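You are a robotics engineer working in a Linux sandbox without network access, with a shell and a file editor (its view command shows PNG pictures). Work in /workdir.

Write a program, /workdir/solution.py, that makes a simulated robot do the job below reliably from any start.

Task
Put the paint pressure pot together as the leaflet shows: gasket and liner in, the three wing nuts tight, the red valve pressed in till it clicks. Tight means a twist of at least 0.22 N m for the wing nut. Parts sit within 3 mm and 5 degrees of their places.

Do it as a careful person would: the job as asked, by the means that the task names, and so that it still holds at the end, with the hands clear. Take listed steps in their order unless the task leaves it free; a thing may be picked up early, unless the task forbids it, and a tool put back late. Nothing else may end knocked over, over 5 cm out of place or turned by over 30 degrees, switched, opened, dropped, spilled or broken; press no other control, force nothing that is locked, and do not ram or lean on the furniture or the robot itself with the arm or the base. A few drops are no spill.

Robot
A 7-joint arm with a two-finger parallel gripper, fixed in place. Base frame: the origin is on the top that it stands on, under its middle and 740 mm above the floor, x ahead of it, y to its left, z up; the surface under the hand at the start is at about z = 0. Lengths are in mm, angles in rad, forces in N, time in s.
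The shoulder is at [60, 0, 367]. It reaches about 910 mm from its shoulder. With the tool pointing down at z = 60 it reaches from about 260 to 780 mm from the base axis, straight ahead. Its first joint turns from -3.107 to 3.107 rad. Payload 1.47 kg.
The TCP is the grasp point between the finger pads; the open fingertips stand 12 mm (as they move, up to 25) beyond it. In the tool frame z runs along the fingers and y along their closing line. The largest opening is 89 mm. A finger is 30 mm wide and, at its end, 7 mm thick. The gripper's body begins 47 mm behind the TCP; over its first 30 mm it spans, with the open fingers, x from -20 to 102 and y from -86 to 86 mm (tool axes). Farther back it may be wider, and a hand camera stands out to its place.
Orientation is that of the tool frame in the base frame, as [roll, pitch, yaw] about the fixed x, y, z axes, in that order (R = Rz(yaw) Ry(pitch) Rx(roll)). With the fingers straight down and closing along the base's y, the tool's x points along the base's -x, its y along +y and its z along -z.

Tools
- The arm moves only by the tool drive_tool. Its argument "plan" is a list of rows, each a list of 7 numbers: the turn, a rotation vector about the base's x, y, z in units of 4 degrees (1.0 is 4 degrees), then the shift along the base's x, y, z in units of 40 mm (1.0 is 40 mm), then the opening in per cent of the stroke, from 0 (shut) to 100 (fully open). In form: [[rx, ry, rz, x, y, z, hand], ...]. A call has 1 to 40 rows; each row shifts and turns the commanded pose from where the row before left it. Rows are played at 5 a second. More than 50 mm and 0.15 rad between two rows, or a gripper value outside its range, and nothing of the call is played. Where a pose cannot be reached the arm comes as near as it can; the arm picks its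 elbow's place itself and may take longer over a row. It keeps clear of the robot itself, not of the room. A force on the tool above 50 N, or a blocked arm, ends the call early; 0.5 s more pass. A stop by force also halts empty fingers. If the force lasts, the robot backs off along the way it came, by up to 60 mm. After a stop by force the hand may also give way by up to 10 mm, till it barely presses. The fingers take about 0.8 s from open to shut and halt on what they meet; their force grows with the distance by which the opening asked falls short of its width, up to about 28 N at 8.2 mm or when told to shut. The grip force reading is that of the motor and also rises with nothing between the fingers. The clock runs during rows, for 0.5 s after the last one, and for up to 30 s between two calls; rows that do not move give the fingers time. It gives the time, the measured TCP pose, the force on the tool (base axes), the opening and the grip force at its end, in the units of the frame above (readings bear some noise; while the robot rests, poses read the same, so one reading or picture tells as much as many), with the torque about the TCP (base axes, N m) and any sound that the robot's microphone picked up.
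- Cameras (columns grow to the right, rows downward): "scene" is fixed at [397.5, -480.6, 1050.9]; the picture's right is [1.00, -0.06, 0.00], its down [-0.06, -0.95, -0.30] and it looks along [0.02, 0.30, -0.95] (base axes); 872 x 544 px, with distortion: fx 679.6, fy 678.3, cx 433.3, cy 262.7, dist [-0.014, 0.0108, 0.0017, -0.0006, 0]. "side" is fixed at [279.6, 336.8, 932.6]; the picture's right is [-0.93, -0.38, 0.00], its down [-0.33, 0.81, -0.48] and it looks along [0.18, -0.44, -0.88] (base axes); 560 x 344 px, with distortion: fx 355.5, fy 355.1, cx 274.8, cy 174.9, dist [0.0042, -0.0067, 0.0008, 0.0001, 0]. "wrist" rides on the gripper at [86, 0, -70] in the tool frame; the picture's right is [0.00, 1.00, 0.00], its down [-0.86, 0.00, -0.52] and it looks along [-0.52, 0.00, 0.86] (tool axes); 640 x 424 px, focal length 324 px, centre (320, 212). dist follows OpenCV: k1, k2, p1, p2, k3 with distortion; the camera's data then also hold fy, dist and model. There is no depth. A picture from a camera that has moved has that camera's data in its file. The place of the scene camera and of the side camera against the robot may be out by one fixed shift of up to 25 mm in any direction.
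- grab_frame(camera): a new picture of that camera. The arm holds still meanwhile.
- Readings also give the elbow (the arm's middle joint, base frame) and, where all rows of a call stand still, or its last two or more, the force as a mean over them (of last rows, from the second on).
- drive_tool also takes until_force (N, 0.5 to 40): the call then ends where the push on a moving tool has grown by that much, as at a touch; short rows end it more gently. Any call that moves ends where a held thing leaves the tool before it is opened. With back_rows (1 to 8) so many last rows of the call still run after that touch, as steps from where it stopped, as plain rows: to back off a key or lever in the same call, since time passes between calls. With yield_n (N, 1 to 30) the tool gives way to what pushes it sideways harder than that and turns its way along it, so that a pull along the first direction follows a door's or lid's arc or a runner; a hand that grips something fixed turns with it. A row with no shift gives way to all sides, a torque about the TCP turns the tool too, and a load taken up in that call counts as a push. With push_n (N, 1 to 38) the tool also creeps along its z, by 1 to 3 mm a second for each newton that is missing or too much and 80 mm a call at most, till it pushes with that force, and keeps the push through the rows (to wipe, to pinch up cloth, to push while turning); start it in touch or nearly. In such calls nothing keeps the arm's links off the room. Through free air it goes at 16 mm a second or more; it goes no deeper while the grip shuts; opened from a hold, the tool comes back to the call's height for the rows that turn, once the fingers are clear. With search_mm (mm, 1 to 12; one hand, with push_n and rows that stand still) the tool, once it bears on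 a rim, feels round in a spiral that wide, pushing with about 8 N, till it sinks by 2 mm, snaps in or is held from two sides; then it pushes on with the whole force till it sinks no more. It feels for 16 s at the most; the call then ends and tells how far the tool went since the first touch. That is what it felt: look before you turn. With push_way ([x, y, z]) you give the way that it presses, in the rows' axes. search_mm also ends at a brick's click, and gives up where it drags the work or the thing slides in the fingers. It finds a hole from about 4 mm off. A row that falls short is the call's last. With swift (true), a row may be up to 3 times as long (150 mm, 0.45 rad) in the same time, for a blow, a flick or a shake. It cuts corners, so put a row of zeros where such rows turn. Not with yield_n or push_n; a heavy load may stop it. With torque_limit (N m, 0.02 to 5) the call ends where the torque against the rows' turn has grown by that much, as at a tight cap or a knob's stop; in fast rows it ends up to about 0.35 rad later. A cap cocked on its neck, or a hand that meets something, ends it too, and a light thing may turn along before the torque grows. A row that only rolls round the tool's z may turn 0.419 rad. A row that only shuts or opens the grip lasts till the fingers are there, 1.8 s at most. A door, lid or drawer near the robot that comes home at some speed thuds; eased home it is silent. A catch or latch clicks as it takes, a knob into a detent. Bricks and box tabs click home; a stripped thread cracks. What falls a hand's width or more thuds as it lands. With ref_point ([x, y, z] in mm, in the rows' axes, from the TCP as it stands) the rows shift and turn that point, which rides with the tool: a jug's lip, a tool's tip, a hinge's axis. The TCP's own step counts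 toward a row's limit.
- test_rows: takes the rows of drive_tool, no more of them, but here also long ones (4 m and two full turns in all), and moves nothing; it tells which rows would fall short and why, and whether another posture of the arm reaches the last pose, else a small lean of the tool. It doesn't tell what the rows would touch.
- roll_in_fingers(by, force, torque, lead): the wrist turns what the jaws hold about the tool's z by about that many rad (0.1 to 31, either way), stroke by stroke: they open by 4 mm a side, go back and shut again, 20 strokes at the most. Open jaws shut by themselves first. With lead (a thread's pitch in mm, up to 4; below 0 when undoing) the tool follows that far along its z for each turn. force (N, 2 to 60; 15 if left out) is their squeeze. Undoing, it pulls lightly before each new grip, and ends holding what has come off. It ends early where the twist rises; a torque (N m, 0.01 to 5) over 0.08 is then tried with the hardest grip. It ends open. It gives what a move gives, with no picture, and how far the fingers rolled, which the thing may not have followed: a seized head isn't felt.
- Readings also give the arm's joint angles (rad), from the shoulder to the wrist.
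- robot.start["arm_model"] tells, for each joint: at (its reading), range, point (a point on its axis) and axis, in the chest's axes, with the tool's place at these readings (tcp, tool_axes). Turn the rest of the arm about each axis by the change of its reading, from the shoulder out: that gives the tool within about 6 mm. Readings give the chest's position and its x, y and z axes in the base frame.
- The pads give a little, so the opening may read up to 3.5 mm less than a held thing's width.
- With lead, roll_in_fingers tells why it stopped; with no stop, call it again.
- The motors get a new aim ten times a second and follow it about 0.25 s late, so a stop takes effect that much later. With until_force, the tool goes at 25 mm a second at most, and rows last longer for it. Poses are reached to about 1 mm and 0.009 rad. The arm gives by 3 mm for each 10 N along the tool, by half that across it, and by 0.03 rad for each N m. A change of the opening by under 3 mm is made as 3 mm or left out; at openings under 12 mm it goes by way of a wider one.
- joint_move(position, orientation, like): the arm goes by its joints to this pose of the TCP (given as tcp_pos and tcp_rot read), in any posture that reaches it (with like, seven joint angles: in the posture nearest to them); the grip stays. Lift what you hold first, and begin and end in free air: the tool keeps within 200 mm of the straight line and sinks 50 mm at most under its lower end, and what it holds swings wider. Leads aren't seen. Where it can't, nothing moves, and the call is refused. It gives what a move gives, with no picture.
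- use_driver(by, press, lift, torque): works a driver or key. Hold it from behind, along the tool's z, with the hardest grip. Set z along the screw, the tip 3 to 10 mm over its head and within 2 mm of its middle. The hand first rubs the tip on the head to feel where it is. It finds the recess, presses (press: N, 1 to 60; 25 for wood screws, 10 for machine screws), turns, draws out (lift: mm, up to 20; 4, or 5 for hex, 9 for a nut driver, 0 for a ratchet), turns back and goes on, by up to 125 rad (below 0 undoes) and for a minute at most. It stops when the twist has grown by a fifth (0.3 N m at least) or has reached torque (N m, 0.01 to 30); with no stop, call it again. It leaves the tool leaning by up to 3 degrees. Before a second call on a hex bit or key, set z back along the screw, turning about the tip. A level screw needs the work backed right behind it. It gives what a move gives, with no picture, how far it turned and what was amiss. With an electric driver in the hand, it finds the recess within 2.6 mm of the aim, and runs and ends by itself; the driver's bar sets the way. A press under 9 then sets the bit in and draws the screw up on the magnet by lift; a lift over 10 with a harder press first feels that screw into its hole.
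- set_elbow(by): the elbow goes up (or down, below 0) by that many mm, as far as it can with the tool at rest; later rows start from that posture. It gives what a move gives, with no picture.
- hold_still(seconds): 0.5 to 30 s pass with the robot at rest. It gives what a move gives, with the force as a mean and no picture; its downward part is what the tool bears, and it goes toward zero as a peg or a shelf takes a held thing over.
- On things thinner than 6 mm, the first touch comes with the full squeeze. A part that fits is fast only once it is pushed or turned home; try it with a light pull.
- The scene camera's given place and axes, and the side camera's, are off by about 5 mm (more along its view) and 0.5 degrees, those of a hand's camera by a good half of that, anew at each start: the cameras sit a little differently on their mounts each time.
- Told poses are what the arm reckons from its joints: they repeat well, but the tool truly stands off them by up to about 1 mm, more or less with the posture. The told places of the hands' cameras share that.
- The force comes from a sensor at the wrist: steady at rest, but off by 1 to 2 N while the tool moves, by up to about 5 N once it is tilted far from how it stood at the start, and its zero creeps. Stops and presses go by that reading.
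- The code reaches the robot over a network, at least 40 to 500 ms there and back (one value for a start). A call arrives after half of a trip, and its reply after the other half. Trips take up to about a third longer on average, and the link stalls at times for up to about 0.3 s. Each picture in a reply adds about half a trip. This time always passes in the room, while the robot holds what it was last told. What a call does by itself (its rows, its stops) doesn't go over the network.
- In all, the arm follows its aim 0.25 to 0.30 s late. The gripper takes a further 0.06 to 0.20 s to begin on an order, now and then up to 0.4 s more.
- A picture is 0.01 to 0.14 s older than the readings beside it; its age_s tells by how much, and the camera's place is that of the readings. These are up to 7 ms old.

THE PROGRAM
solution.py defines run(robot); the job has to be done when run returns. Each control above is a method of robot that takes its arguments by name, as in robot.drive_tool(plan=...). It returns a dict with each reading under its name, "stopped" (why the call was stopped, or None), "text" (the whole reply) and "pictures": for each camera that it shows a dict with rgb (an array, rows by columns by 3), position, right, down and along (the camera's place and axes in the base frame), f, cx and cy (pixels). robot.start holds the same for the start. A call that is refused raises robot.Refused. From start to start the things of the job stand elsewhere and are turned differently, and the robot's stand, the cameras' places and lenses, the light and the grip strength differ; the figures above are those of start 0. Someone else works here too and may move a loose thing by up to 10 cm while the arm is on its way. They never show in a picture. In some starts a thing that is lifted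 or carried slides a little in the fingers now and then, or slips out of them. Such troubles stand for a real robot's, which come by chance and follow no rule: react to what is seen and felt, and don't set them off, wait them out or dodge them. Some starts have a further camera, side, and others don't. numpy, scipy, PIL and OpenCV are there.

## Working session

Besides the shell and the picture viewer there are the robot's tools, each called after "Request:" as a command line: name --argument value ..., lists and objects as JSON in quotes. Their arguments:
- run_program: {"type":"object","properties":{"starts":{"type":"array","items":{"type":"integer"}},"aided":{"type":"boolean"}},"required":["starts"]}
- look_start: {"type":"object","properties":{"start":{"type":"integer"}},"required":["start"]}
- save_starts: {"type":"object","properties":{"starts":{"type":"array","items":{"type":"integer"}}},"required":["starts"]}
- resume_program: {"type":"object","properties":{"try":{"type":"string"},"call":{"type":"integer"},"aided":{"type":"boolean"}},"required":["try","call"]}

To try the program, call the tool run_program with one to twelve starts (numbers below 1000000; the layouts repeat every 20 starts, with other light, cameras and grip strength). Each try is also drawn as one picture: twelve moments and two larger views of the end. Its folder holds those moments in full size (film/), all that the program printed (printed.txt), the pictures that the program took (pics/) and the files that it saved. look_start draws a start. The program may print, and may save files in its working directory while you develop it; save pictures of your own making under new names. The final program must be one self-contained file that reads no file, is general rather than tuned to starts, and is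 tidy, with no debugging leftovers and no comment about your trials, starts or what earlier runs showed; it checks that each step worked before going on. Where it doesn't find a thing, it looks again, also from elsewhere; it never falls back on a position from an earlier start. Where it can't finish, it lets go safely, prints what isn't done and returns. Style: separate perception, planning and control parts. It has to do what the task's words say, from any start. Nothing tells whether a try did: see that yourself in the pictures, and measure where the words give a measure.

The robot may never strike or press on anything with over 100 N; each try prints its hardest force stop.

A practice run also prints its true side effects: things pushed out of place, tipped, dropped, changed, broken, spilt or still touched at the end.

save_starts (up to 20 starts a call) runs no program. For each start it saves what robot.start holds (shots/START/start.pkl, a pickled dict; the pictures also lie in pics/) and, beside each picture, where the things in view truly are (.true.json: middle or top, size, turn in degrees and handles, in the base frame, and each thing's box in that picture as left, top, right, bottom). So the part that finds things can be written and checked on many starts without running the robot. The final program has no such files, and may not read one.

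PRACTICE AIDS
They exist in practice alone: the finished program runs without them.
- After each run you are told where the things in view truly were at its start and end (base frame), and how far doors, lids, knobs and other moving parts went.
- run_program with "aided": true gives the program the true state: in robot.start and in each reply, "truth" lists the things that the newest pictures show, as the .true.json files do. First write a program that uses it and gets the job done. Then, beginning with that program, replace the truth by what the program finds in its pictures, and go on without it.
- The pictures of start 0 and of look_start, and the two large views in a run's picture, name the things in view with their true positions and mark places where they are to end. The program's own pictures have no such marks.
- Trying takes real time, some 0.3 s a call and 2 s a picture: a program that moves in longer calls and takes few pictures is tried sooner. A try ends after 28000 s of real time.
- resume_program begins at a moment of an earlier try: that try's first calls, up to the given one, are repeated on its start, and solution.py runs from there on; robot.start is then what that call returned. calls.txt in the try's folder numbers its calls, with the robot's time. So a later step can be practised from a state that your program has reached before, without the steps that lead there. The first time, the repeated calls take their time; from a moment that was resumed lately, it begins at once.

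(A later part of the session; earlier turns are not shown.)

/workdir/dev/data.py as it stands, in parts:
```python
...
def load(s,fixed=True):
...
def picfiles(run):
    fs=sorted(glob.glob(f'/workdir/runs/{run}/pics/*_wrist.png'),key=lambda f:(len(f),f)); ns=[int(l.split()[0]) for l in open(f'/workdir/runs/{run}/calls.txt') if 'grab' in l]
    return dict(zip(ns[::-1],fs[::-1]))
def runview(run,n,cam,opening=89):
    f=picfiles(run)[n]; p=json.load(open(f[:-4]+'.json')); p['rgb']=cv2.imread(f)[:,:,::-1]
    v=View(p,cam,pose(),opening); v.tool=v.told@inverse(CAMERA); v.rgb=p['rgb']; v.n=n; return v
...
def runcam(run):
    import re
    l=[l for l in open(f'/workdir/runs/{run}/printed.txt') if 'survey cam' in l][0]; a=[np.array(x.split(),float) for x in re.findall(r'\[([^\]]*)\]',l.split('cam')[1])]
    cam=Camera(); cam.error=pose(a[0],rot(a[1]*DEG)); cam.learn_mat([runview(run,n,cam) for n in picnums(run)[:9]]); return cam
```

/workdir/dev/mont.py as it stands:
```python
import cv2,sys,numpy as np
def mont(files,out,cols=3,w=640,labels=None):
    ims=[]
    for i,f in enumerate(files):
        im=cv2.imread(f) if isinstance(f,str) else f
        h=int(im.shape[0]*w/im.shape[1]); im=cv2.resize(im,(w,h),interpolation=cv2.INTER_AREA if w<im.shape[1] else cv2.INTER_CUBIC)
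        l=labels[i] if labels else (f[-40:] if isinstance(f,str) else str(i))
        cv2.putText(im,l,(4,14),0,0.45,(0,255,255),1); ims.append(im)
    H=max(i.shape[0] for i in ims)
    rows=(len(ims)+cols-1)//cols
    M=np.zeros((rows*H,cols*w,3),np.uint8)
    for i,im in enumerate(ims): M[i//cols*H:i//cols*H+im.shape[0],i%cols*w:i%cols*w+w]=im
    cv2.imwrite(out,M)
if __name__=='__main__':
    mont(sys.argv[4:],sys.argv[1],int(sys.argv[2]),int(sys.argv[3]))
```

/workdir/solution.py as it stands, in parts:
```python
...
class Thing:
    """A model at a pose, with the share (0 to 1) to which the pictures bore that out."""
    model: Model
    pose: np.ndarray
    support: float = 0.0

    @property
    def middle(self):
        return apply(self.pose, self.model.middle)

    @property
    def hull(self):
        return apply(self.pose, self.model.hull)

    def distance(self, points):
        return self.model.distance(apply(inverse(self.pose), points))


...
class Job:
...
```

```bash
cd /workdir; cut -c1-200 runs/019_start9/printed.txt | head -150
```

```text
[27 34s c15] survey cam [3.8 0.5 1.2] [0.1 0.2 0.2]
   leaflet [648.9 126.   -0. ] T0.0 Y-44 s0.87 
   lid board [ 634.1 -227.8    0. ] T0.0 Y-45 s0.87 
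   gasket board [260.4 222.3   0. ] T0.0 Y-53 s0.81 
   pot [433.8  -9.7   0. ] T0.0 Y46 s0.83 
   gasket [225.1 195.5  18.1] T0.0 Y2 s0.87 
   liner [288.9 322.    9. ] T0.2 Y7 s0.92 
   lid [ 660.9 -201.3   77.8] T0.1 Y75 s0.84 
   valve [ 678.1 -326.8   -1.6] T1.0 Y0 s0.76 
   wing nut [ 595.1 -363.2    1.2] T3.6 Y108 s0.80 
   wing nut [ 607.1 -303.8    9.2] T1.1 Y138 s0.79 
   wing nut [ 458.  -298.3    1.2] T0.8 Y14 s0.74 
Done: finding the parts.
[32 51s c16] place 2v gasket [224.8 195.4  16.9] T0.0 Y3 s0.77 | err [ 0.8  0.4 -0.5] T0 Y-53.0
[32 51s c17] to_seat w18 cost 0.83 lean 20/20 tipz -1.6 lift [ 0.  0. 42.] goal [433.8  -9.7  92. ]
[39 64s c18] take w 17.0 f 28.0
[43 70s c18] see_in_hand d [ 0.4  0.2 -0.5] r [ 0.1 -0.2 -0.5] w17.0 gasket [434.6  -8.6 152.4] T0.3 Y91 s0.73 | err [ 0.6  0.4 -0. ] T0 Y35.0
[43 70s c18] place_pot True 1v pot [434.2  -9.5   0. ] T0.0 Y46 s0.83 | err [1.2 0.5 0. ] T0 Y166.0
[48 75s c19] see_in_hand d [-0.3 -0.1  0. ] r [ 0.1  0.  -0.1] w17.0 gasket [433.7  -9.4 113.8] T0.2 Y91 s0.64 | err [0.7 0.6 0.4] T0 Y35.0
[48 75s c19] place_pot True 1v pot [433.6  -9.6  -0. ] T0.0 Y46 s0.83 | err [ 0.6  0.4 -0. ] T0 Y166.0
[49 78s c19] move False left [ 0.5  0.2 13.6] F [-0.3, 0.2, -0.1]
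[56 88s c20] place_pot True 2v pot [433.8  -9.7  -0. ] T0.0 Y46 s0.83 | err [ 0.8  0.3 -0. ] T0 Y166.0
[56 88s c20] place 2v gasket [434.7  -9.9  92. ] T0.0 Y88 s0.78 | err [ 0.7  0.1 -0.4] T0 Y34.0
Done: the gasket.
[60 94s c21] place 2v liner [289.  322.4   8.1] T0.0 Y-5 s0.95 | err [-0.   0.4 -0.2] T0 Y147.0
[60 94s c22] to_seat w58 cost 0.04 lean 0/0 tipz 73.0 lift [ 0.  0. 42.] goal [433.8  -9.7  18. ]
[67 105s c23] take w 58.1 f 27.1
[70 109s c23] see_in_hand d [-0.1  0.1  0.6] r [ 0.  -0.4 -1.8] w58.1 liner [433.9  -9.4 152.4] T0.3 Y-43 s0.84 | err [0.1 0.8 0.1] T0 Y108.0
[70 109s c23] place_pot True 1v pot [433.7  -9.9  -0. ] T0.0 Y46 s0.83 | err [ 0.7  0.1 -0. ] T0 Y166.0
[75 116s c24] see_in_hand d [-0.6  0.  -0.2] r [-0.1  0.1 -0.8] w57.7 liner [432.5  -9.8 108.6] T0.4 Y-42 s0.86 | err [-0.3  0.9  0.3] T0 Y105.0
[75 116s c24] place_pot True 1v pot [433.2  -9.7  -0. ] T0.0 Y46 s0.83 | err [ 0.2  0.3 -0. ] T0 Y166.0
[78 124s c24] move False left [0.  0.1 8.3] F [0.1, -0.2, 0.2]
[85 133s c25] place_pot True 2v pot [433.6  -9.5  -0. ] T0.0 Y46 s0.83 | err [ 0.6  0.5 -0. ] T0 Y166.0
[85 133s c25] place 2v liner [433.1  -9.5  18.2] T0.0 Y-41 s0.94 | err [ 0.1  0.5 -0.1] T0 Y104.0
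Done: the liner.
[89 139s c27] place 2v lid [ 661.2 -201.3   77.6] T0.0 Y75 s0.80 | err [ 0.2  0.8 -0.4] T0 Y-45.0
[89 139s c28] to_seat w26 cost 0.01 lean 0/0 tipz 27.0 lift [ 0.  0. 78.] goal [433.6  -9.5  97. ]
[96 151s c28] take w 25.9 f 28.3
[99 154s c28] see_in_hand d [-0.2 -0.4  0.7] r [-0.2 -0.1 -3.2] w25.9 lid [433.1  -8.3 216.3] T0.3 Y49 s0.79 | err [ 0.5  0.  -0.7] T0 Y-71.0
[99 154s c28] place_pot True 1v pot [433.5  -9.7  -0. ] T0.0 Y46 s0.83 | err [ 0.5  0.3 -0. ] T0 Y166.0
[104 160s c29] see_in_hand d [-0.2 -0.2 -0.1] r [ 0.1 -0.  -0. ] w25.9 lid [433.1  -9.9 145.3] T0.2 Y46 s0.81 | err [ 0.7  0.8 -0.7] T0 Y-74.0
[104 160s c29] place_pot True 1v pot [433.7  -9.7  -0. ] T0.0 Y45 s0.83 | err [ 0.7  0.3 -0. ] T0 Y166.0
[108 168s c29] move False left [ 0.6 -0.1  2.8] F [-0.1, -0.1, -2.3]
[115 176s c30] place_pot True 2v pot [433.8  -9.4  -0. ] T0.0 Y46 s0.83 | err [ 0.8  0.6 -0. ] T0 Y166.0
[115 176s c30] place 2v lid [433.8  -9.7  96.3] T0.0 Y46 s0.86 | err [ 0.5  1.  -0.7] T0 Y-74.0
Done: the lid.
[120 183s c32] place 2v wing nut [ 594.6 -364.4   -1.8] T0.0 Y107 s0.83 | err [-0.4  0.6 -2.2] T0 Y107.0
[120 183s c33] to_seat w4 cost 0.98 lean 0/0 tipz 14.0 lift [ 0.  0. 42.] goal [392.2  31.  126.5]
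[127 195s c33] take w 4.1 f 25.9
[131 200s c34] see_in_hand d [ 0.9 -0.1 -0. ] r [ 0.1  1.  -0.2] w4.1 wing nut [393.4  30.8 144.5] T1.0 Y-179 s0.47 | err [ 0.2 -0.2  0.1] T0 Y-179.0
[131 200s c34] place_pot True 1v pot [434.1  -9.7  -0. ] T0.0 Y46 s0.83 | err [ 1.1  0.3 -0. ] T0 Y166.0
[133 204s c34] move False left [-0.3 -0.3  2.5] F [-0.4, -0.2, 0.7]
[140 213s c35] place_pot True 2v pot [433.8  -9.7  -0. ] T0.0 Y46 s0.83 | err [ 0.8  0.3 -0. ] T0 Y166.0
[140 213s c35] place 2v wing nut [392.3  31.  125.8] T0.0 Y-179 s0.79 | err [ 0.3 -0.  -0.6] T0 Y-179.0
[144 218s c36] place_pot True 2v pot [433.8  -9.7  -0. ] T0.0 Y46 s0.83 | err [ 0.8  0.3 -0. ] T0 Y166.0
[144 218s c37] place 2v wing nut [392.2  30.9 125.6] T0.0 Y-179 s0.76 | err [ 0.2 -0.1 -0.8] T0 Y-179.0
[227 352s c38] place_pot True 2v pot [434.   -9.7  -0. ] T0.0 Y46 s0.83 | err [ 1.   0.3 -0. ] T0 Y166.0
[227 352s c38] place 2v wing nut [392.5  31.1 118.8] T0.0 Y-169 s0.74 | err [ 0.5  0.1 -0.6] T0 Y10.0
[232 360s c39] place 2v wing nut [ 607.3 -304.9    7.5] T0.0 Y138 s0.85 | err [ 0.3  0.1 -0.9] T0 Y138.0
[232 360s c40] to_seat w18 cost 0.29 lean 0/0 tipz 2.5 lift [ 0.  0. 42.] goal [419.5 -65.8 126.5]
[239 372s c41] take w 17.0 f 27.9
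[242 376s c41] see_in_hand d [ 1.  -0.3 -0.7] r [-0.2 -1.1 -0.4] w17.0 wing nut [419.7 -65.2 145. ] T1.3 Y-179 s0.72 | err [ 1.  -0.3  0.6] T1 Y-179.0
[242 376s c41] place_pot True 1v pot [433.7  -9.4  -0. ] T0.0 Y45 s0.83 | err [ 0.7  0.6 -0. ] T0 Y166.0
[245 380s c41] move False left [ 0.3 -0.2  3. ] F [0.1, 0.1, 0.3]
[252 389s c42] place_pot True 2v pot [433.7  -9.5  -0. ] T0.0 Y45 s0.83 | err [ 0.7  0.5 -0. ] T0 Y165.0
[252 389s c43] place 2v wing nut [419.2 -65.5 126.2] T0.0 Y-176 s0.78 | err [ 0.2  0.5 -0.2] T0 Y-176.0
[256 394s c44] place_pot True 2v pot [433.4  -9.6  -0. ] T0.0 Y46 s0.83 | err [ 0.4  0.4 -0. ] T0 Y165.0
[256 394s c44] place 2v wing nut [419.2 -65.6 126.1] T0.0 Y-176 s0.79 | err [ 0.2  0.4 -0.3] T0 Y-176.0
[335 521s c45] place_pot True 2v pot [433.3  -9.4  -0. ] T0.0 Y46 s0.83 | err [ 0.3  0.6 -0. ] T0 Y165.0
[335 521s c46] place 2v wing nut [419.  -65.4 118.7] T0.0 Y83 s0.76 | err [-0.   0.6 -0.7] T0 Y-96.0
[340 529s c47] place 2v wing nut [ 457.9 -298.6   -0.5] T0.0 Y15 s0.74 | err [ 0.9  0.4 -0.9] T0 Y14.0
[340 529s c48] to_seat w18 cost 0.23 lean 0/0 tipz 2.5 lift [ 0.  0. 42.] goal [489.1   6.5 126.5]
[343 535s c48] still_there NO
Trying again: the wing nut has moved.
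[350 544s c51] place 2v wing nut [ 397.2 -298.2   -0.3] T0.0 Y58 s0.78 | err [ 1.2  0.8 -0.7] T0 Y58.0
[354 553s c52] place 4v wing nut [ 397.2 -298.1   -0.2] T0.0 Y58 s0.82 | err [ 1.2  0.9 -0.6] T0 Y58.0
[354 553s c53] to_seat w18 cost 0.23 lean 0/0 tipz 2.5 lift [ 0.  0. 42.] goal [489.1   6.5 126.5]
[361 567s c53] take w 17.0 f 28.4
[364 571s c54] see_in_hand d [ 1.4  0.  -0.4] r [-0.1  0.6  0.1] w17.0 wing nut [490.2   7.  144.6] T0.6 Y-179 s0.66 | err [0.1 1.  0.2] T0 Y-180.0
[364 571s c54] place_pot True 1v pot [433.3  -9.4  -0. ] T0.0 Y46 s0.83 | err [ 0.3  0.6 -0. ] T0 Y165.0
[366 574s c54] move False left [ 0.5 -0.5  2.8] F [0.2, -0.2, -0.2]
[373 582s c55] place_pot True 2v pot [433.6  -9.4  -0. ] T0.0 Y45 s0.83 | err [ 0.6  0.6 -0. ] T0 Y165.0
[373 582s c55] place 2v wing nut [489.6   6.  126. ] T0.0 Y176 s0.79 | err [ 0.6  0.  -0.4] T0 Y176.0
[377 587s c56] place_pot True 2v pot [433.5  -9.4  -0. ] T0.0 Y45 s0.83 | err [ 0.5  0.6 -0. ] T0 Y165.0
[377 587s c56] place 2v wing nut [489.6   5.8 126.2] T0.0 Y176 s0.80 | err [ 0.6 -0.2 -0.2] T0 Y176.0
[461 718s c58] place_pot True 2v pot [433.8  -9.4  -0. ] T0.0 Y45 s0.83 | err [ 0.8  0.6 -0. ] T0 Y165.0
[461 718s c59] place 2v wing nut [489.7   6.2 118.8] T0.0 Y131 s0.71 | err [ 0.7  0.2 -0.6] T0 Y-50.0
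[465 725s c60] place_pot True 2v pot [433.6  -9.6  -0. ] T0.0 Y45 s0.83 | err [ 0.6  0.4 -0. ] T0 Y165.0
[465 725s c60] place 2v wing nut [392.4  31.2 119.1] T0.0 Y-169 s0.75 | err [ 0.4  0.2 -0.3] T0 Y10.0
[517 791s c61] tighten 0.12 4.6549999999999985 -0.09:-0.01 0.20:-0.02 0.50:-0.02 0.80:0.00 1.11:0.02 1.41:0.03 1.71:0.01 -1.15:0.01 -0.84:0.00 -0.54:0.01 -0.24:0.02 0.05:0.01 0.35:-0.01 0.66:-0.07 0.9
[522 798s c62] place_pot True 2v pot [433.8  -9.4  -0. ] T0.0 Y45 s0.83 | err [ 0.8  0.6 -0. ] T0 Y165.0
[522 798s c62] place 2v wing nut [419.2 -65.6 119. ] T0.0 Y83 s0.76 | err [ 0.2  0.4 -0.4] T0 Y-96.0
[550 832s c62] tighten 0.12 2.1999999999999997 -1.64:-0.01 -1.34:0.00 -1.04:-0.03 -0.74:0.01 -0.44:0.00 -0.15:0.02 0.15:0.03 0.45:0.07 0.50:0.10 0.55:0.17
[555 839s c63] place_pot True 2v pot [433.9  -9.3  -0. ] T0.0 Y45 s0.83 | err [ 0.9  0.7 -0. ] T0 Y165.0
[555 839s c64] place 2v wing nut [489.9   6.  118.8] T0.0 Y130 s0.70 | err [ 0.9 -0.  -0.6] T0 Y-51.0
[601 894s c64] tighten 0.12 3.020999999999999 0.89:-0.02 1.19:0.02 1.47:-0.01 1.76:0.01 -0.99:-0.02 -0.70:0.04 -0.65:0.01 -0.35:0.03 -0.06:-0.03 0.23:0.05 0.28:0.07 0.33:0.03 0.63:0.08 0.68:0.08 0.73:
[606 900s c65] place_pot True 2v pot [434.   -9.2  -0. ] T0.0 Y45 s0.83 | err [ 1.   0.8 -0. ] T0 Y165.0
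[606 900s c65] place 2v wing nut [392.9  31.9 118.1] T0.0 Y127 s0.74 | err [ 0.9  0.9 -0.3] T0 Y127.0
[618 918s c66] tighten 0.33 0.6 1.02:-0.01 1.32:-0.04 1.59:0.40
[623 925s c66] place_pot True 2v pot [433.9  -8.8  -0. ] T0.0 Y45 s0.83 | err [-0.1  0.2  0. ] T0 Y165.0
[623 925s c67] place 2v wing nut [418.8 -64.7 118.6] T0.0 Y160 s0.76 | err [0.8 0.3 0.2] T0 Y160.0
[643 951s c67] tighten 0.33 0.8480000000000001 0.17:-0.02 0.47:-0.02 0.77:0.20 0.89:0.27 0.94:0.24 1.01:0.34
[648 957s c68] place_pot True 2v pot [434.   -8.7  -0. ] T0.0 Y45 s0.83 | err [0.  0.3 0.1] T0 Y165.0
[648 957s c69] place 2v wing nut [490.1   6.  118.4] T0.0 Y159 s0.71 | err [0.1 1.  0. ] T0 Y159.0
[664 978s c69] tighten 0.33 0.864 0.38:-0.02 0.68:-0.09 0.97:0.07 1.23:0.32
[669 984s c70] place_pot True 2v pot [433.8  -9.1  -0. ] T0.0 Y45 s0.83 | err [-0.2 -0.1  0.5] T0 Y165.0
[669 984s c70] place 2v wing nut [393.1  32.3 118.2] T0.0 Y118 s0.76 | err [ 0.1  0.3 -0.2] T0 Y117.0
[683 1005s c70] tighten 0.33 0.6 -1.95:-0.02 -1.65:-0.15 -1.38:0.58
[688 1010s c71] place_pot True 2v pot [434.4  -8.5  -0. ] T0.0 Y45 s0.83 | err [0.5 0.5 1.4] T0 Y164.0
[688 1010s c71] place 2v wing nut [417.7 -64.4 118. ] T0.0 Y134 s0.74 | err [-0.3  0.6 -0.4] T0 Y135.0
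[701 1028s c71] tighten 0.33 0.6 0.62:-0.02 0.93:-0.14 1.22:0.34
[706 1034s c74] place_pot True 2v pot [434.5  -7.7  -0. ] T0.1 Y47 s0.83 | err [0.6 1.4 4.4] T0 Y164.0
[706 1034s c74] place 2v wing nut [490.5   5.2 118.3] T0.0 Y133 s0.69 | err [ 0.5  0.2 -0.1] T0 Y132.0
[718 1053s c74] tighten 0.33 0.6 0.83:-0.02 1.13:-0.10 1.41:0.44
Done: the wing nuts.
[724 1062s c76] place 2v valve [ 673.9 -324.7    6.3] T0.0 Y-20 s0.73 | err [-0.1 -0.7 -1.7] T0 Y76.0
[724 1062s c77] to_seat w20 cost 0.02 lean 0/0 tipz 21.0 lift [ 0.  0. 42.] goal [434.7  -7.5 145.9]
[731 1074s c77] take w 20.0 f 27.6
[735 1080s c78] see_in_hand d [ 0.3 -0.3 -1.5] r [0.1 1.2 0.4] w20.0 valve [435.4  -7.4 170.5] T1.0 Y-33 s0.75 | err [ 0.   0.6 -0.5] T0 Y64.0
[735 1080s c78] place_pot False 1v pot [434.5  -7.7  -0. ] T0.1 Y47 s0.83 | err [0.6 1.4 4.4] T0 Y164.0
[739 1085s c80] place_pot True 2v pot [434.2  -8.9   0. ] T0.2 Y53 s0.83 | err [0.4 0.4 9.2] T0 Y164.0
[751 1103s c82] place 2v valve [448.6 -14.1 172.7] T9.8 Y-5 s0.18 | err [12.7 -2.3 35.4] T0 Y59.0
[769 1122s c86] place 0v valve [ -7.8 636.5   3.3] T0.0 Y0 s0.00 | err [-440.8  646.5 -133.7] T0 Y59.0
[793 1159s c95] place 0v valve [ 74.  663.8   4.2] T0.0 Y0 s0.00 | err [-359.   673.8 -132.8] T0 Y59.0
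[798 1174s c97] place 1v valve [ 27.4 512.6   7.9] T66.8 Y6 s0.42 | err [-402.4  504.5 -141.2] T0 Y59.0
[800 1177s c99] place 2v valve [-104.9  460.6    7.7] T10.1 Y0 s0.21 | err [-539.4  473.7 -129.6] T0 Y59.0
Stopped, as no valve is to be seen. Not done: the valve.
[829 1230s c111] end
```

```bash
cd /workdir; sed -n '145,175p' runs/019_start9/calls.txt; ls -la --time-style=full-iso runs/00[67]_start*/solution.py runs/00[67]_start*/printed.txt | awk '{print $7, $9}' | sort | cut -c1-8,19- ; python3 - <<'E'
import pickle,numpy as np
s,log=pickle.load(open('runs/019_start9/log.pkl','rb'))
print(s['arm_model']['range'])
for i in range(146,166):
    n,k,o=log[i]
    print(i+1,n,len(k.get('plan',[])),np.round(k.get('plan',[[0]])[0],2),o['time_s'],o['tcp_pos'],o['joint angles'][6],o['gripper_width'],o['ft_force'],o['moment'])
print(log[150][2]['text'])
E
free -m; nproc
```

```text
145 220.7 s drive_tool
146 223.1 s joint_move
147 225.5 s drive_tool
148 226.3 s drive_tool
149 227.2 s drive_tool
150 228.0 s drive_tool
151 229.2 s drive_tool
152 230.9 s drive_tool
153 232.1 s drive_tool
154 234.7 s drive_tool
155 235.6 s drive_tool
156 236.4 s drive_tool
157 237.3 s drive_tool
158 238.5 s drive_tool
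159 241.9 s drive_tool
160 244.2 s drive_tool
161 246.8 s drive_tool
162 247.7 s drive_tool
163 249.1 s drive_tool
164 251.8 s drive_tool
165 253.0 s drive_tool
166 255.6 s drive_tool
167 256.5 s drive_tool
168 257.3 s drive_tool
169 258.1 s drive_tool
170 259.6 s drive_tool
171 263.0 s drive_tool
172 265.1 s drive_tool
173 267.7 s drive_tool
174 268.6 s drive_tool
175 269.8 s drive_tool
01:36:32 runs/006_start26/solution.py
01:36:33 runs/006_start26/printed.txt
01:36:33 runs/006_start28/solution.py
01:36:33 runs/006_start28/printed.txt
01:36:38 runs/006_start25/solution.py
01:36:38 runs/006_start23/solution.py
01:36:39 runs/006_start25/printed.txt
01:36:39 runs/006_start23/printed.txt
01:37:03 runs/006_start27/solution.py
01:37:03 runs/006_start27/printed.txt
01:37:03 runs/006_start22/solution.py
01:37:04 runs/006_start22/printed.txt
01:37:10 runs/006_start21/solution.py
01:37:10 runs/006_start24/solution.py
01:37:10 runs/006_start21/printed.txt
01:37:11 runs/006_start24/printed.txt
01:37:35 runs/006_start29/solution.py
01:37:35 runs/006_start29/printed.txt
01:37:38 runs/006_start20/solution.py
01:37:39 runs/006_start20/printed.txt
01:41:19 runs/007_start36/solution.py
01:41:19 runs/007_start36/printed.txt
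01:41:20 runs/007_start30/solution.py
01:41:21 runs/007_start39/solution.py
01:41:21 runs/007_start38/solution.py
01:41:21 runs/007_start30/printed.txt
01:41:21 runs/007_start38/printed.txt
01:41:21 runs/007_start39/printed.txt
01:41:47 runs/007_start31/solution.py
01:41:48 runs/007_start31/printed.txt
01:41:48 runs/007_start34/solution.py
01:41:49 runs/007_start34/printed.txt
01:41:49 runs/007_start35/solution.py
01:41:50 runs/007_start35/printed.txt
01:41:50 runs/007_start37/solution.py
01:41:51 runs/007_start37/printed.txt
01:42:20 runs/007_start33/solution.py
01:42:21 runs/007_start33/printed.txt
[[-3.05433, 3.05433], [-2.02458, 2.05949], [-3.05433, 3.05433], [-0.05236, 3.15905], [-3.05433, 3.05433], [-1.65806, 3.10669], [-3.05433, 3.05433]]
147 drive_tool 3 [ 2.000e-02  0.000e+00  0.000e+00  0.000e+00  0.000e+00 -3.500e-01
  5.169e+01] 225.5 [392.4, 30.7, 157.2] 0.073 45.9 [-0.5, -0.2, 0.1] [0.02, -0.06, 0.0]
148 drive_tool 1 [-8.000e-02 -3.000e-02  5.000e-02 -1.000e-02  0.000e+00 -7.000e-02
  5.169e+01] 226.3 [392.5, 31.9, 154.1] 0.084 45.9 [-0.3, 0.0, 0.1] [0.0, -0.04, 0.01]
149 drive_tool 1 [ 2.000e-02  0.000e+00 -1.100e-01 -1.000e-02 -3.000e-02  1.000e-02
  5.169e+01] 227.2 [391.6, 30.5, 153.9] 0.089 45.9 [-0.3, -0.1, 0.1] [0.01, -0.03, 0.0]
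150 drive_tool 1 [2.000e-02 0.000e+00 5.000e-02 1.000e-02 1.000e-02 1.000e-02 5.169e+01] 228.0 [392.5, 30.9, 154.9] 0.089 45.9 [-0.4, 0.0, 0.0] [0.0, -0.04, 0.0]
151 drive_tool 1 [0. 0. 0. 0. 0. 0. 0.] 229.2 [392.6, 30.8, 154.9] 0.089 18.1 [-0.3, -0.5, 0.2] [-0.01, -0.04, 0.0]
152 drive_tool 5 [ 0.   -0.02 -4.25  0.    0.    0.    0.  ] 230.9 [391.5, 30.1, 154.8] 1.574 18.1 [-2.1, -3.4, 0.6] [0.03, -0.05, 0.04]
153 drive_tool 1 [ 0.    0.    0.    0.    0.    0.   51.69] 232.1 [392.2, 31.1, 154.4] 1.566 45.9 [-0.3, -0.3, 0.1] [0.04, -0.03, 0.0]
154 drive_tool 10 [-4.000e-02  3.000e-02  4.500e+00  0.000e+00  0.000e+00  0.000e+00
  5.169e+01] 234.7 [392.6, 30.9, 154.3] -1.545 45.9 [-0.7, -0.2, -0.1] [0.03, -0.08, -0.01]
155 drive_tool 1 [ 1.400e-01  2.000e-01 -0.000e+00 -1.000e-02 -0.000e+00 -1.000e-02
  5.169e+01] 235.6 [392.4, 30.8, 154.6] -1.564 45.9 [-0.4, -0.1, 0.0] [0.01, -0.05, 0.01]
156 drive_tool 1 [ 0.000e+00 -2.000e-02  6.000e-02 -1.000e-02  0.000e+00 -1.000e-02
  5.169e+01] 236.4 [392.3, 30.7, 154.5] -1.562 45.9 [-0.4, -0.1, -0.1] [0.01, -0.05, 0.01]
157 drive_tool 1 [ 0.000e+00 -2.000e-02  6.000e-02 -0.000e+00  0.000e+00 -1.000e-02
  5.169e+01] 237.3 [392.5, 30.9, 153.6] -1.573 45.9 [-0.3, -0.1, 0.0] [0.01, -0.04, 0.0]
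158 drive_tool 1 [0. 0. 0. 0. 0. 0. 0.] 238.5 [391.5, 30.8, 153.3] -1.573 18.1 [-2.9, -0.3, 0.3] [0.0, 0.0, 0.0]
159 drive_tool 10 [-0.02 -0.   -4.5   0.    0.    0.    0.  ] 241.9 [391.6, 30.6, 152.8] 1.532 18.1 [0.8, 0.2, 0.1] [0.0, -0.1, -0.04]
160 drive_tool 1 [ 0.    0.    0.    0.    0.    0.   51.69] 244.2 [391.5, 31.4, 154.0] 1.538 45.9 [-0.4, 0.0, 0.1] [0.0, -0.03, -0.01]
161 drive_tool 10 [ 5.000e-02 -0.000e+00  4.500e+00  0.000e+00  0.000e+00  0.000e+00
  5.169e+01] 246.8 [392.0, 30.9, 153.7] -1.583 45.9 [-0.3, 0.0, 0.1] [0.01, -0.03, -0.01]
162 drive_tool 1 [-1.000e-02 -2.000e-01 -0.000e+00  0.000e+00 -0.000e+00 -1.000e-02
  5.169e+01] 247.7 [392.4, 31.0, 153.6] -1.583 45.9 [-0.4, -0.2, 0.0] [0.02, -0.05, 0.0]
163 drive_tool 1 [0. 0. 0. 0. 0. 0. 0.] 249.1 [391.8, 30.8, 153.3] -1.583 18.1 [-2.5, -0.4, 0.3] [0.01, 0.01, -0.01]
164 drive_tool 10 [-0.02  0.02 -4.52  0.    0.    0.    0.  ] 251.8 [391.8, 30.6, 152.7] 1.545 18.1 [1.2, -2.6, 0.2] [-0.01, -0.09, 0.03]
165 drive_tool 1 [ 0.    0.    0.    0.    0.    0.   51.69] 253.0 [391.8, 31.1, 153.1] 1.538 45.9 [-0.5, -0.3, 0.1] [0.03, -0.06, -0.01]
166 drive_tool 10 [ 4.000e-02 -2.000e-02  4.500e+00  0.000e+00  0.000e+00  0.000e+00
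  5.169e+01] 255.6 [392.2, 31.4, 153.4] -1.578 45.9 [-0.4, 0.0, 0.4] [0.0, -0.05, 0.0]
time_s: 229.2
tcp_pos: [392.6, 30.8, 154.9]
tcp_rot: [3.138, 0.0, 0.016]
ft_force: [-0.3, -0.5, 0.2]
mean force: [-0.36, -0.32, 0.16]
moment: [-0.01, -0.04, 0.0]
gripper_width: 18.1
grip_force: 27.6
joint angles: [0.134, -0.096, -0.042, 2.731, -0.014, 0.506, 0.089]
elbow: [84.0, 1.0, 664.1]
joints allow a turn about the tool's z of: [2.967, -3.142]
chest position: [-0.1, -0.1, 367.0]
chest axes: [[1.0, 0.0, 0.0], [0.0, 1.0, 0.0], [0.0, 0.0, 1.0]]
               total        used        free      shared  buff/cache   available
Mem:            3984         326        3697          13         168        3657
Swap:              0           0           0
2
```

```bash
cd /workdir; python3 - <<'E'
import glob,os
for run in ('019_start9',):
    fs=sorted(glob.glob(f'runs/{run}/pics/*_wrist.png'),key=lambda f:(len(f),f)); L=[l.split() for l in open(f'runs/{run}/calls.txt') if 'grab' in l]
    print(len(fs),len(L), len(os.listdir(f'runs/{run}/pics')))
    t0=os.path.getmtime(f'runs/{run}/solution.py')
    print([(l[0],l[1],round(os.path.getmtime(f)-t0)) for l,f in zip(L,fs[-len(L):])])
E
ls runs/019_start9/pics | head -20
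```

```text
130 129 264
[('2', '1.6', -1798085708), ('4', '3.0', -1798085708), ('6', '5.2', -1798085708), ('8', '6.8', -1798085708), ('10', '8.2', -1798085708), ('12', '9.6', -1798085708), ('14', '11.2', -1798085708), ('16', '13.4', -1798085708), ('18', '15.6', -1798085708), ('21', '26.9', -1798085708), ('23', '29.7', -1798085708), ('25', '32.5', -1798085708), ('27', '34.6', -1798085708), ('30', '48.0', -1798085708), ('32', '50.9', -1798085708), ('35', '57.2', -1798085708), ('43', '70.2', -1798085708), ('48', '75.4', -1798085708), ('54', '85.0', -1798085708), ('56', '87.7', -1798085708), ('58', '91.4', -1798085708), ('60', '94.1', -1798085708), ('63', '98.5', -1798085708), ('70', '109.3', -1798085708), ('75', '115.7', -1798085708), ('83', '129.7', -1798085708), ('85', '132.8', -1798085708), ('87', '136.3', -1798085708), ('89', '139.1', -1798085708), ('92', '144.0', -1798085708), ('99', '154.0', -1798085708), ('104', '160.5', -1798085708), ('113', '173.2', -1798085708), ('115', '175.9', -1798085708), ('118', '180.7', -1798085708), ('120', '183.5', -1798085708), ('123', '189.0', -1798085708), ('131', '200.0', -1798085708), ('138', '210.5', -1798085708), ('140', '213.3', -1798085708), ('142', '215.5', -1798085708), ('144', '218.3', -1798085708), ('225', '349.5', -1798085708), ('227', '352.3', -1798085708), ('230', '357.1', -1798085708), ('232', '360.0', -1798085708), ('235', '366.3', -1798085708), ('242', '375.8', -1798085708), ('250', '386.0', -1798085708), ('252', '388.8', -1798085708), ('254', '391.0', -1798085708), ('256', '393.9', -1798085708), ('333', '518.0', -1798085708), ('335', '520.9', -1798085708), ('338', '525.9', -1798085708), ('340', '528.7', -1798085708), ('343', '535.2', -1798085708), ('348', '541.3', -1798085708), ('350', '544.1', -1798085708), ('352', '548.6',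 -1798085708), ('354', '553.3', -1798085708), ('357', '560.9', -1798085708), ('364', '570.7', -1798085708), ('371', '579.6', -1798085708), ('373', '582.4', -1798085708), ('375', '584.6', -1798085708), ('377', '587.6', -1798085708), ('459', '715.6', -1798085708), ('461', '718.4', -1798085708), ('463', '721.8', -1798085708), ('465', '724.6', -1798085708), ('520', '794.7', -1798085708), ('522', '797.5', -1798085708), ('553', '836.4', -1798085708), ('555', '839.2', -1798085708), ('604', '897.6', -1798085708), ('606', '900.4', -1798085708), ('621', '922.7', -1798085708), ('623', '925.5', -1798085708), ('646', '954.3', -1798085708), ('648', '957.1', -1798085708), ('667', '980.9', -1798085708), ('669', '983.7', -1798085708), ('686', '1007.8', -1798085708), ('688', '1010.6', -1798085708), ('704', '1031.6', -1798085708), ('706', '1034.4', -1798085708), ('722', '1058.4', -1798085708), ('724', '1062.6', -1798085708), ('727', '1067.8', -1798085708), ('735', '1080.1', -1798085708), ('737', '1082.7', -1798085708), ('739', '1085.4', -1798085708), ('749', '1100.2', -1798085708), ('751', '1103.0', -1798085708), ('753', '1108.2', -1798085708), ('755', '1110.4', -1798085708), ('757', '1111.8', -1798085708), ('759', '1114.0', -1798085708), ('761', '1115.4', -1798085708), ('763', '1116.8', -1798085708), ('765', '1118.4', -1798085708), ('767', '1119.8', -1798085708), ('769', '1122.0', -1798085708), ('772', '1131.0', -1798085708), ('774', '1134.6', -1798085708), ('776', '1137.3', -1798085708), ('779', '1146.9', -1798085708), ('781', '1149.1', -1798085708), ('783', '1150.5', -1798085708), ('785', '1151.9', -1798085708), ('787', '1153.3', -1798085708), ('789', '1155.5', -1798085708), ('791', '1156.9', -1798085708), ('793', '1159.1', -1798085708), ('798', '1173.8', -1798085708), ('800', '1177.5',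 -1798085708), ('804', '1185.1', -1798085708), ('806', '1187.8', -1798085708), ('808', '1190.5', -1798085708), ('810', '1197.1', -1798085708), ('812', '1199.5', -1798085708), ('814', '1201.2', -1798085708), ('816', '1202.8', -1798085708), ('818', '1205.2', -1798085708), ('820', '1206.7', -1798085708), ('823', '1214.2', -1798085708), ('825', '1217.0', -1798085708), ('827', '1220.5', -1798085708)]
000_scene.json
000_scene.png
000_side.json
000_side.png
000_wrist.json
000_wrist.png
002_wrist.json
002_wrist.png
004_wrist.json
004_wrist.png
007_wrist.json
007_wrist.png
009_wrist.json
009_wrist.png
011_wrist.json
011_wrist.png
013_wrist.json
013_wrist.png
016_wrist.json
016_wrist.png
```

```bash
cd /workdir; cut -c1-220 runs/019_start2/printed.txt | tail -42; python3 - <<'E'
import pickle,numpy as np
s,log=pickle.load(open('runs/019_start9/log.pkl','rb'))
last=None
for i,(n,k,o) in enumerate(log):
    if n=='grab_frame' and i>450:
        t=[(u['name'][-12:],u['centre'],u['yaw']) for u in o['truth'] if u['name'].endswith('nut') or 'pressure' in u['name']]
        if t!=last and len(t)==4: print(i+1,t)
        last=t
print(log[738][2]['truth'])
E
```

```text
[264 414s c59] to_seat w18 cost 0.64 lean 10/10 tipz 5.0 lift [ 0.  0. 42.] goal [497.  295.  126.5]
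[271 425s c60] take w 17.2 f 27.8
[274 428s c60] see_in_hand d [ 0.7  0.5 -0.1] r [ 0.  -0.2  1.3] w17.2 wing nut [497.4 294.8 144.7] T0.3 Y33 s0.62 | err [ 0.5 -0.2 -0.7] T1 Y34.0
[274 428s c60] place_pot True 1v pot [453.4 333.2   0. ] T0.0 Y108 s0.82 | err [0.4 0.2 0. ] T0 Y-11.0
[276 432s c60] move False left [0.1 0.3 2.5] F [0.1, 0.6, 1.2]
[283 440s c62] place_pot True 2v pot [453.3 333.5  -0. ] T0.0 Y109 s0.82 | err [ 0.3  0.5 -0. ] T0 Y-11.0
[283 440s c62] place 2v wing nut [497.2 295.4 126.1] T0.0 Y33 s0.77 | err [ 0.2  0.4 -0.3] T0 Y32.0
[287 445s c63] place_pot True 2v pot [453.4 333.4  -0. ] T0.0 Y109 s0.82 | err [ 0.4  0.4 -0. ] T0 Y-11.0
[287 445s c63] place 2v wing nut [497.3 295.3 126.2] T0.0 Y32 s0.77 | err [ 0.3  0.3 -0.2] T0 Y32.0
[369 568s c65] place_pot True 2v pot [453.3 333.3  -0. ] T0.0 Y109 s0.82 | err [ 0.3  0.3 -0. ] T0 Y-11.0
[369 568s c65] place 2v wing nut [497.3 295.5 119.1] T0.0 Y56 s0.71 | err [ 0.3  0.5 -0.3] T0 Y-125.0
[376 581s c71] place 2v wing nut [188.3 527.7  -3.3] T50.3 Y35 s0.39 | err [-207.1  222.2 -127.9] T0 Y-131.0
[380 591s c83] place 4v wing nut [188.  527.9  -3.5] T50.1 Y33 s0.32 | err [-207.1  222.3 -128. ] T0 Y-131.0
[407 640s c89] place 2v wing nut [692.1 162.1   5.3] T47.8 Y101 s0.74 | err [ 0.3 -0.  -0.9] T48 Y102.0
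[411 649s c90] place 4v wing nut [692.2 162.    5.7] T48.1 Y102 s0.78 | err [ 0.4 -0.1 -0.6] T48 Y102.0
[411 649s c91] to_seat w18 cost 0.72 lean 28/20 tipz 0.0 lift [ 0.  0. 42.] goal [464.4 390.3 126.5]
[418 661s c92] take w 16.8 f 27.8
[421 666s c92] see_in_hand d [-3.9  0.3  2.5] r [  0.1 -29.7  -1.8] w16.8 wing nut [460.8 382.2 142.2] T29.4 Y-97 s0.55 | err [-0.9 -1.6 -4.7] T6 Y-95.0
[421 666s c92] place_pot True 1v pot [453.3 333.7  -0. ] T0.0 Y109 s0.82 | err [ 0.3  0.7 -0. ] T0 Y-11.0
[425 671s c93] see_in_hand d [ 0.6  0.1 -0.8] r [-0.1 -0.5 -1. ] w16.8 wing nut [464.3 389.6 146.4] T0.8 Y-99 s0.61 | err [ 0.2  0.8 -4. ] T23 Y-93.0
[425 671s c93] place_pot False 1v pot [453.3 333.7  -0. ] T0.0 Y109 s0.82 | err [ 0.3  0.7 -0. ] T0 Y-11.0
[432 683s c94] place_pot True 2v pot [453.6 333.4  -0. ] T0.0 Y109 s0.82 | err [ 0.6  0.4 -0. ] T0 Y-11.0
[435 690s c94] move False left [-0.1 -0.6  9.6] F [0.3, 0.0, 1.5]
[439 693s c94] move False left [ 0.2  0.4 10.1] F [0.3, 0.0, 1.2]
[443 697s c94] move False left [-0.2 -0.1  9.2] F [0.3, 0.2, 1.1]
[446 700s c94] move False left [-1.3 -0.1  9.9] F [0.3, 0.4, 1.1]
[450 704s c94] move False left [-0.  -0.2  8.7] F [0.4, 0.0, 1.2]
[452 706s c94] move False left [-0.1 -0.4  9.9] F [0.7, 0.1, 1.3]
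[456 710s c94] move False left [-0.8 -0.6  8.2] F [0.4, 0.4, 1.0]
[458 710s c95] see_in_hand d [-0.7 -0.2  0.2] r [-0.5  1.4  2.4] w16.8 wing nut [465.2 391.4 144.3] T1.9 Y-102 s0.52 | err [ 0.4  0.1 -4.1] T19 Y-96.0
[458 710s c95] place_pot False 1v pot [453.6 333.4  -0. ] T0.0 Y109 s0.82 | err [ 0.6  0.4 -0. ] T0 Y-11.0
[463 718s c96] place_pot True 2v pot [453.6 333.4  -0. ] T0.0 Y109 s0.82 | err [ 0.6  0.4 -0. ] T0 Y-11.0
[464 718s c96] REFUSED joint_move it found no way there; nothing moved
Trying again: the robot refused a move (it found no way there; nothing moved).
[465 726s c96] move False left [ 1.   0.2 32.3] F [0.2, 0.3, 0.7]
[476 739s c98] place_pot True 2v pot [453.3 333.6  -0. ] T0.0 Y110 s0.82 | err [ 0.3  0.6 -0. ] T0 Y-11.0
[476 739s c102] place 2v wing nut [418.5 413.8   7. ] T88.6 Y-4 s0.69 | err [ 0.5  0.4 -0.7] T90 Y-5.0
[484 755s c105] place 4v wing nut [418.4 413.7   8.1] T89.9 Y-5 s0.70 | err [0.5 0.3 0.1] T90 Y-5.0
[484 755s c106] to_seat NONE
[484 755s c106] to_mat NONE
Stopped, as the wing nut lies where the hand cannot take it. Not done: the wing nuts, the valve.
[487 765s c106] end
459 [('pressure pot', [433.0, -10.0, 68.0], 165.0), ('wing nut', [489.0, 6.0, 131.0], -50.0), ('wing nut', [419.0, -66.0, 131.0], -96.0), ('wing nut', [392.0, 31.0, 131.0], 10.0)]
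520 [('pressure pot', [433.0, -10.0, 68.0], 165.0), ('wing nut', [489.0, 6.0, 131.0], -51.0), ('wing nut', [419.0, -66.0, 131.0], -96.0), ('wing nut', [392.0, 31.0, 130.0], 127.0)]
553 [('pressure pot', [433.0, -10.0, 68.0], 165.0), ('wing nut', [489.0, 6.0, 131.0], -51.0), ('wing nut', [419.0, -66.0, 130.0], 160.0), ('wing nut', [392.0, 31.0, 130.0], 127.0)]
604 [('pressure pot', [433.0, -10.0, 68.0], 165.0), ('wing nut', [489.0, 6.0, 130.0], 159.0), ('wing nut', [419.0, -66.0, 130.0], 160.0), ('wing nut', [392.0, 31.0, 130.0], 127.0)]
621 [('pressure pot', [434.0, -9.0, 68.0], 165.0), ('wing nut', [490.0, 5.0, 130.0], 159.0), ('wing nut', [418.0, -65.0, 130.0], 160.0), ('wing nut', [393.0, 32.0, 130.0], 118.0)]
646 [('pressure pot', [434.0, -9.0, 68.0], 165.0), ('wing nut', [490.0, 5.0, 130.0], 159.0), ('wing nut', [418.0, -65.0, 130.0], 136.0), ('wing nut', [393.0, 32.0, 130.0], 117.0)]
667 [('pressure pot', [434.0, -9.0, 68.0], 165.0), ('wing nut', [490.0, 5.0, 130.0], 133.0), ('wing nut', [418.0, -65.0, 130.0], 136.0), ('wing nut', [393.0, 32.0, 130.0], 117.0)]
686 [('pressure pot', [434.0, -9.0, 68.0], 164.0), ('wing nut', [490.0, 5.0, 130.0], 132.0), ('wing nut', [418.0, -65.0, 130.0], 135.0), ('wing nut', [394.0, 33.0, 130.0], 108.0)]
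704 [('pressure pot', [434.0, -9.0, 68.0], 164.0), ('wing nut', [490.0, 5.0, 130.0], 132.0), ('wing nut', [418.0, -65.0, 130.0], 124.0), ('wing nut', [394.0, 33.0, 130.0], 108.0)]
722 [('pressure pot', [434.0, -9.0, 68.0], 164.0), ('wing nut', [490.0, 5.0, 130.0], 122.0), ('wing nut', [418.0, -65.0, 130.0], 124.0), ('wing nut', [394.0, 33.0, 130.0], 108.0)]
[{'name': 'blue pressure pot', 'centre': [434.0, -9.0, 68.0], 'size': [144.0, 144.0, 136.0], 'yaw': 164.0, 'tilt': 0, 'foot_top_z': [0.0, 136.0]}, {'name': 'black gasket', 'centre': [435.0, -10.0, 94.0], 'size': [96.0, 96.0, 5.0], 'yaw': 32.0, 'tilt': 0, 'foot_top_z': [92.0, 97.0]}, {'name': 'white liner cup', 'centre': [434.0, -9.0, 64.0], 'size': [58.0, 58.0, 91.0], 'yaw': 102.0, 'tilt': 0, 'foot_top_z': [18.0, 109.0]}, {'name': 'pot lid', 'centre': [443.0, -7.0, 89.0], 'size': [121.0, 116.0, 116.0], 'yaw': -76.0, 'tilt': 0, 'foot_top_z': [31.0, 147.0]}, {'name': 'red relief valve', 'centre': [487.0, -46.0, 176.0], 'size': [20.0, 20.0, 40.0], 'yaw': 12.0, 'tilt': 0, 'foot_top_z': [156.0, 196.0]}, {'name': 'wing nut', 'centre': [490.0, 5.0, 130.0], 'size': [37.0, 18.0, 23.0], 'yaw': 122.0, 'tilt': 0, 'foot_top_z': [119.0, 142.0]}, {'name': 'wing nut', 'centre': [418.0, -65.0, 130.0], 'size': [37.0, 18.0, 23.0], 'yaw': 124.0, 'tilt': 0, 'foot_top_z': [119.0, 142.0]}, {'name': 'wing nut', 'centre': [394.0, 33.0, 130.0], 'size': [37.0, 18.0, 23.0], 'yaw': 108.0, 'tilt': 0, 'foot_top_z': [119.0, 142.0]}, {'name': 'paint pot leaflet', 'centre': [644.0, 124.0, 133.0], 'size': [420.0, 193.0, 265.0], 'yaw': -44.0, 'tilt': 0, 'foot_top_z': [0.0, 265.0]}, {'name': 'lid board', 'centre': [634.0, -229.0, 39.0], 'size': [200.0, 220.0, 78.0], 'yaw': -45.0, 'tilt': 0, 'foot_top_z': [0.0, 78.0]}, {'name': 'gasket board', 'centre': [260.0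, 223.0, 9.0], 'size': [170.0, 200.0, 17.0], 'yaw': -53.0, 'tilt': 0, 'foot_top_z': [0.0, 17.0]}]
```

```bash
cd /workdir; cat > dev/replay.py <<'E'
"""python3 -i style helper: replay a run's log through that run's own solution.py up to a call; gives the namespace and job."""
import sys,pickle,glob,cv2,os,json
import numpy as np
class Stop(BaseException): pass
class Replay:
    class Refused(Exception): pass
    def __init__(s,run,upto=None):
        s.start,s.log=pickle.load(open(f'/workdir/runs/{run}/log.pkl','rb')); s.i=0; s.upto=upto or len(s.log)
        s.pics=[f for f in sorted(glob.glob(f'/workdir/runs/{run}/pics/*_wrist.png'),key=lambda f:(len(f),f))][1:]
    def __getattr__(s,name):
        def call(**k):
            if s.i>=s.upto: raise Stop
            n,a,o=s.log[s.i]; s.i+=1
            if n!=name: print('DIVERGED at',s.i,n,name); raise Stop
            if isinstance(o,str): raise s.Refused(o)
            if n=='grab_frame': o['pictures']['wrist']['rgb']=cv2.imread(s.pics.pop(0))[:,:,::-1]
            return o
        return call
def replay(run,upto,source=None):
    import types
    m=types.ModuleType('sol'); sys.modules['sol']=m
    exec(compile(open(source or f'/workdir/runs/{run}/solution.py').read(),'sol','exec'),m.__dict__)
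    jobs=[]; init=m.Job.__init__
    def i2(j,r): init(j,r); jobs.append(j)
    m.Job.__init__=i2
    try: m.run(Replay(run,upto))
    except Stop: pass
    return m,jobs[0]
E
cat > tmp/a.py <<'E'
exec(open('/workdir/dev/data.py').read())
run='019_start2'; cam=runcam(run)
ims=[]
for n in (421,425,274):
    v=runview(run,n,cam,17); ims.append(cv2.resize(v.rgb[::-1,::-1,::-1][40:240,220:420],None,fx=2.6,fy=2.6,interpolation=cv2.INTER_CUBIC))
run='019_start9'; cam=runcam(run)
for n in (131,242,735):
    v=runview(run,n,cam,17); ims.append(cv2.resize(v.rgb[::-1,::-1,::-1][40:240,220:420],None,fx=2.6,fy=2.6,interpolation=cv2.INTER_CUBIC))
cv2.imwrite('/workdir/tmp/a.png',np.vstack([np.hstack(ims[:3]),np.hstack(ims[3:])]))
E
python3 tmp/a.py
```

```text
(no output)
```

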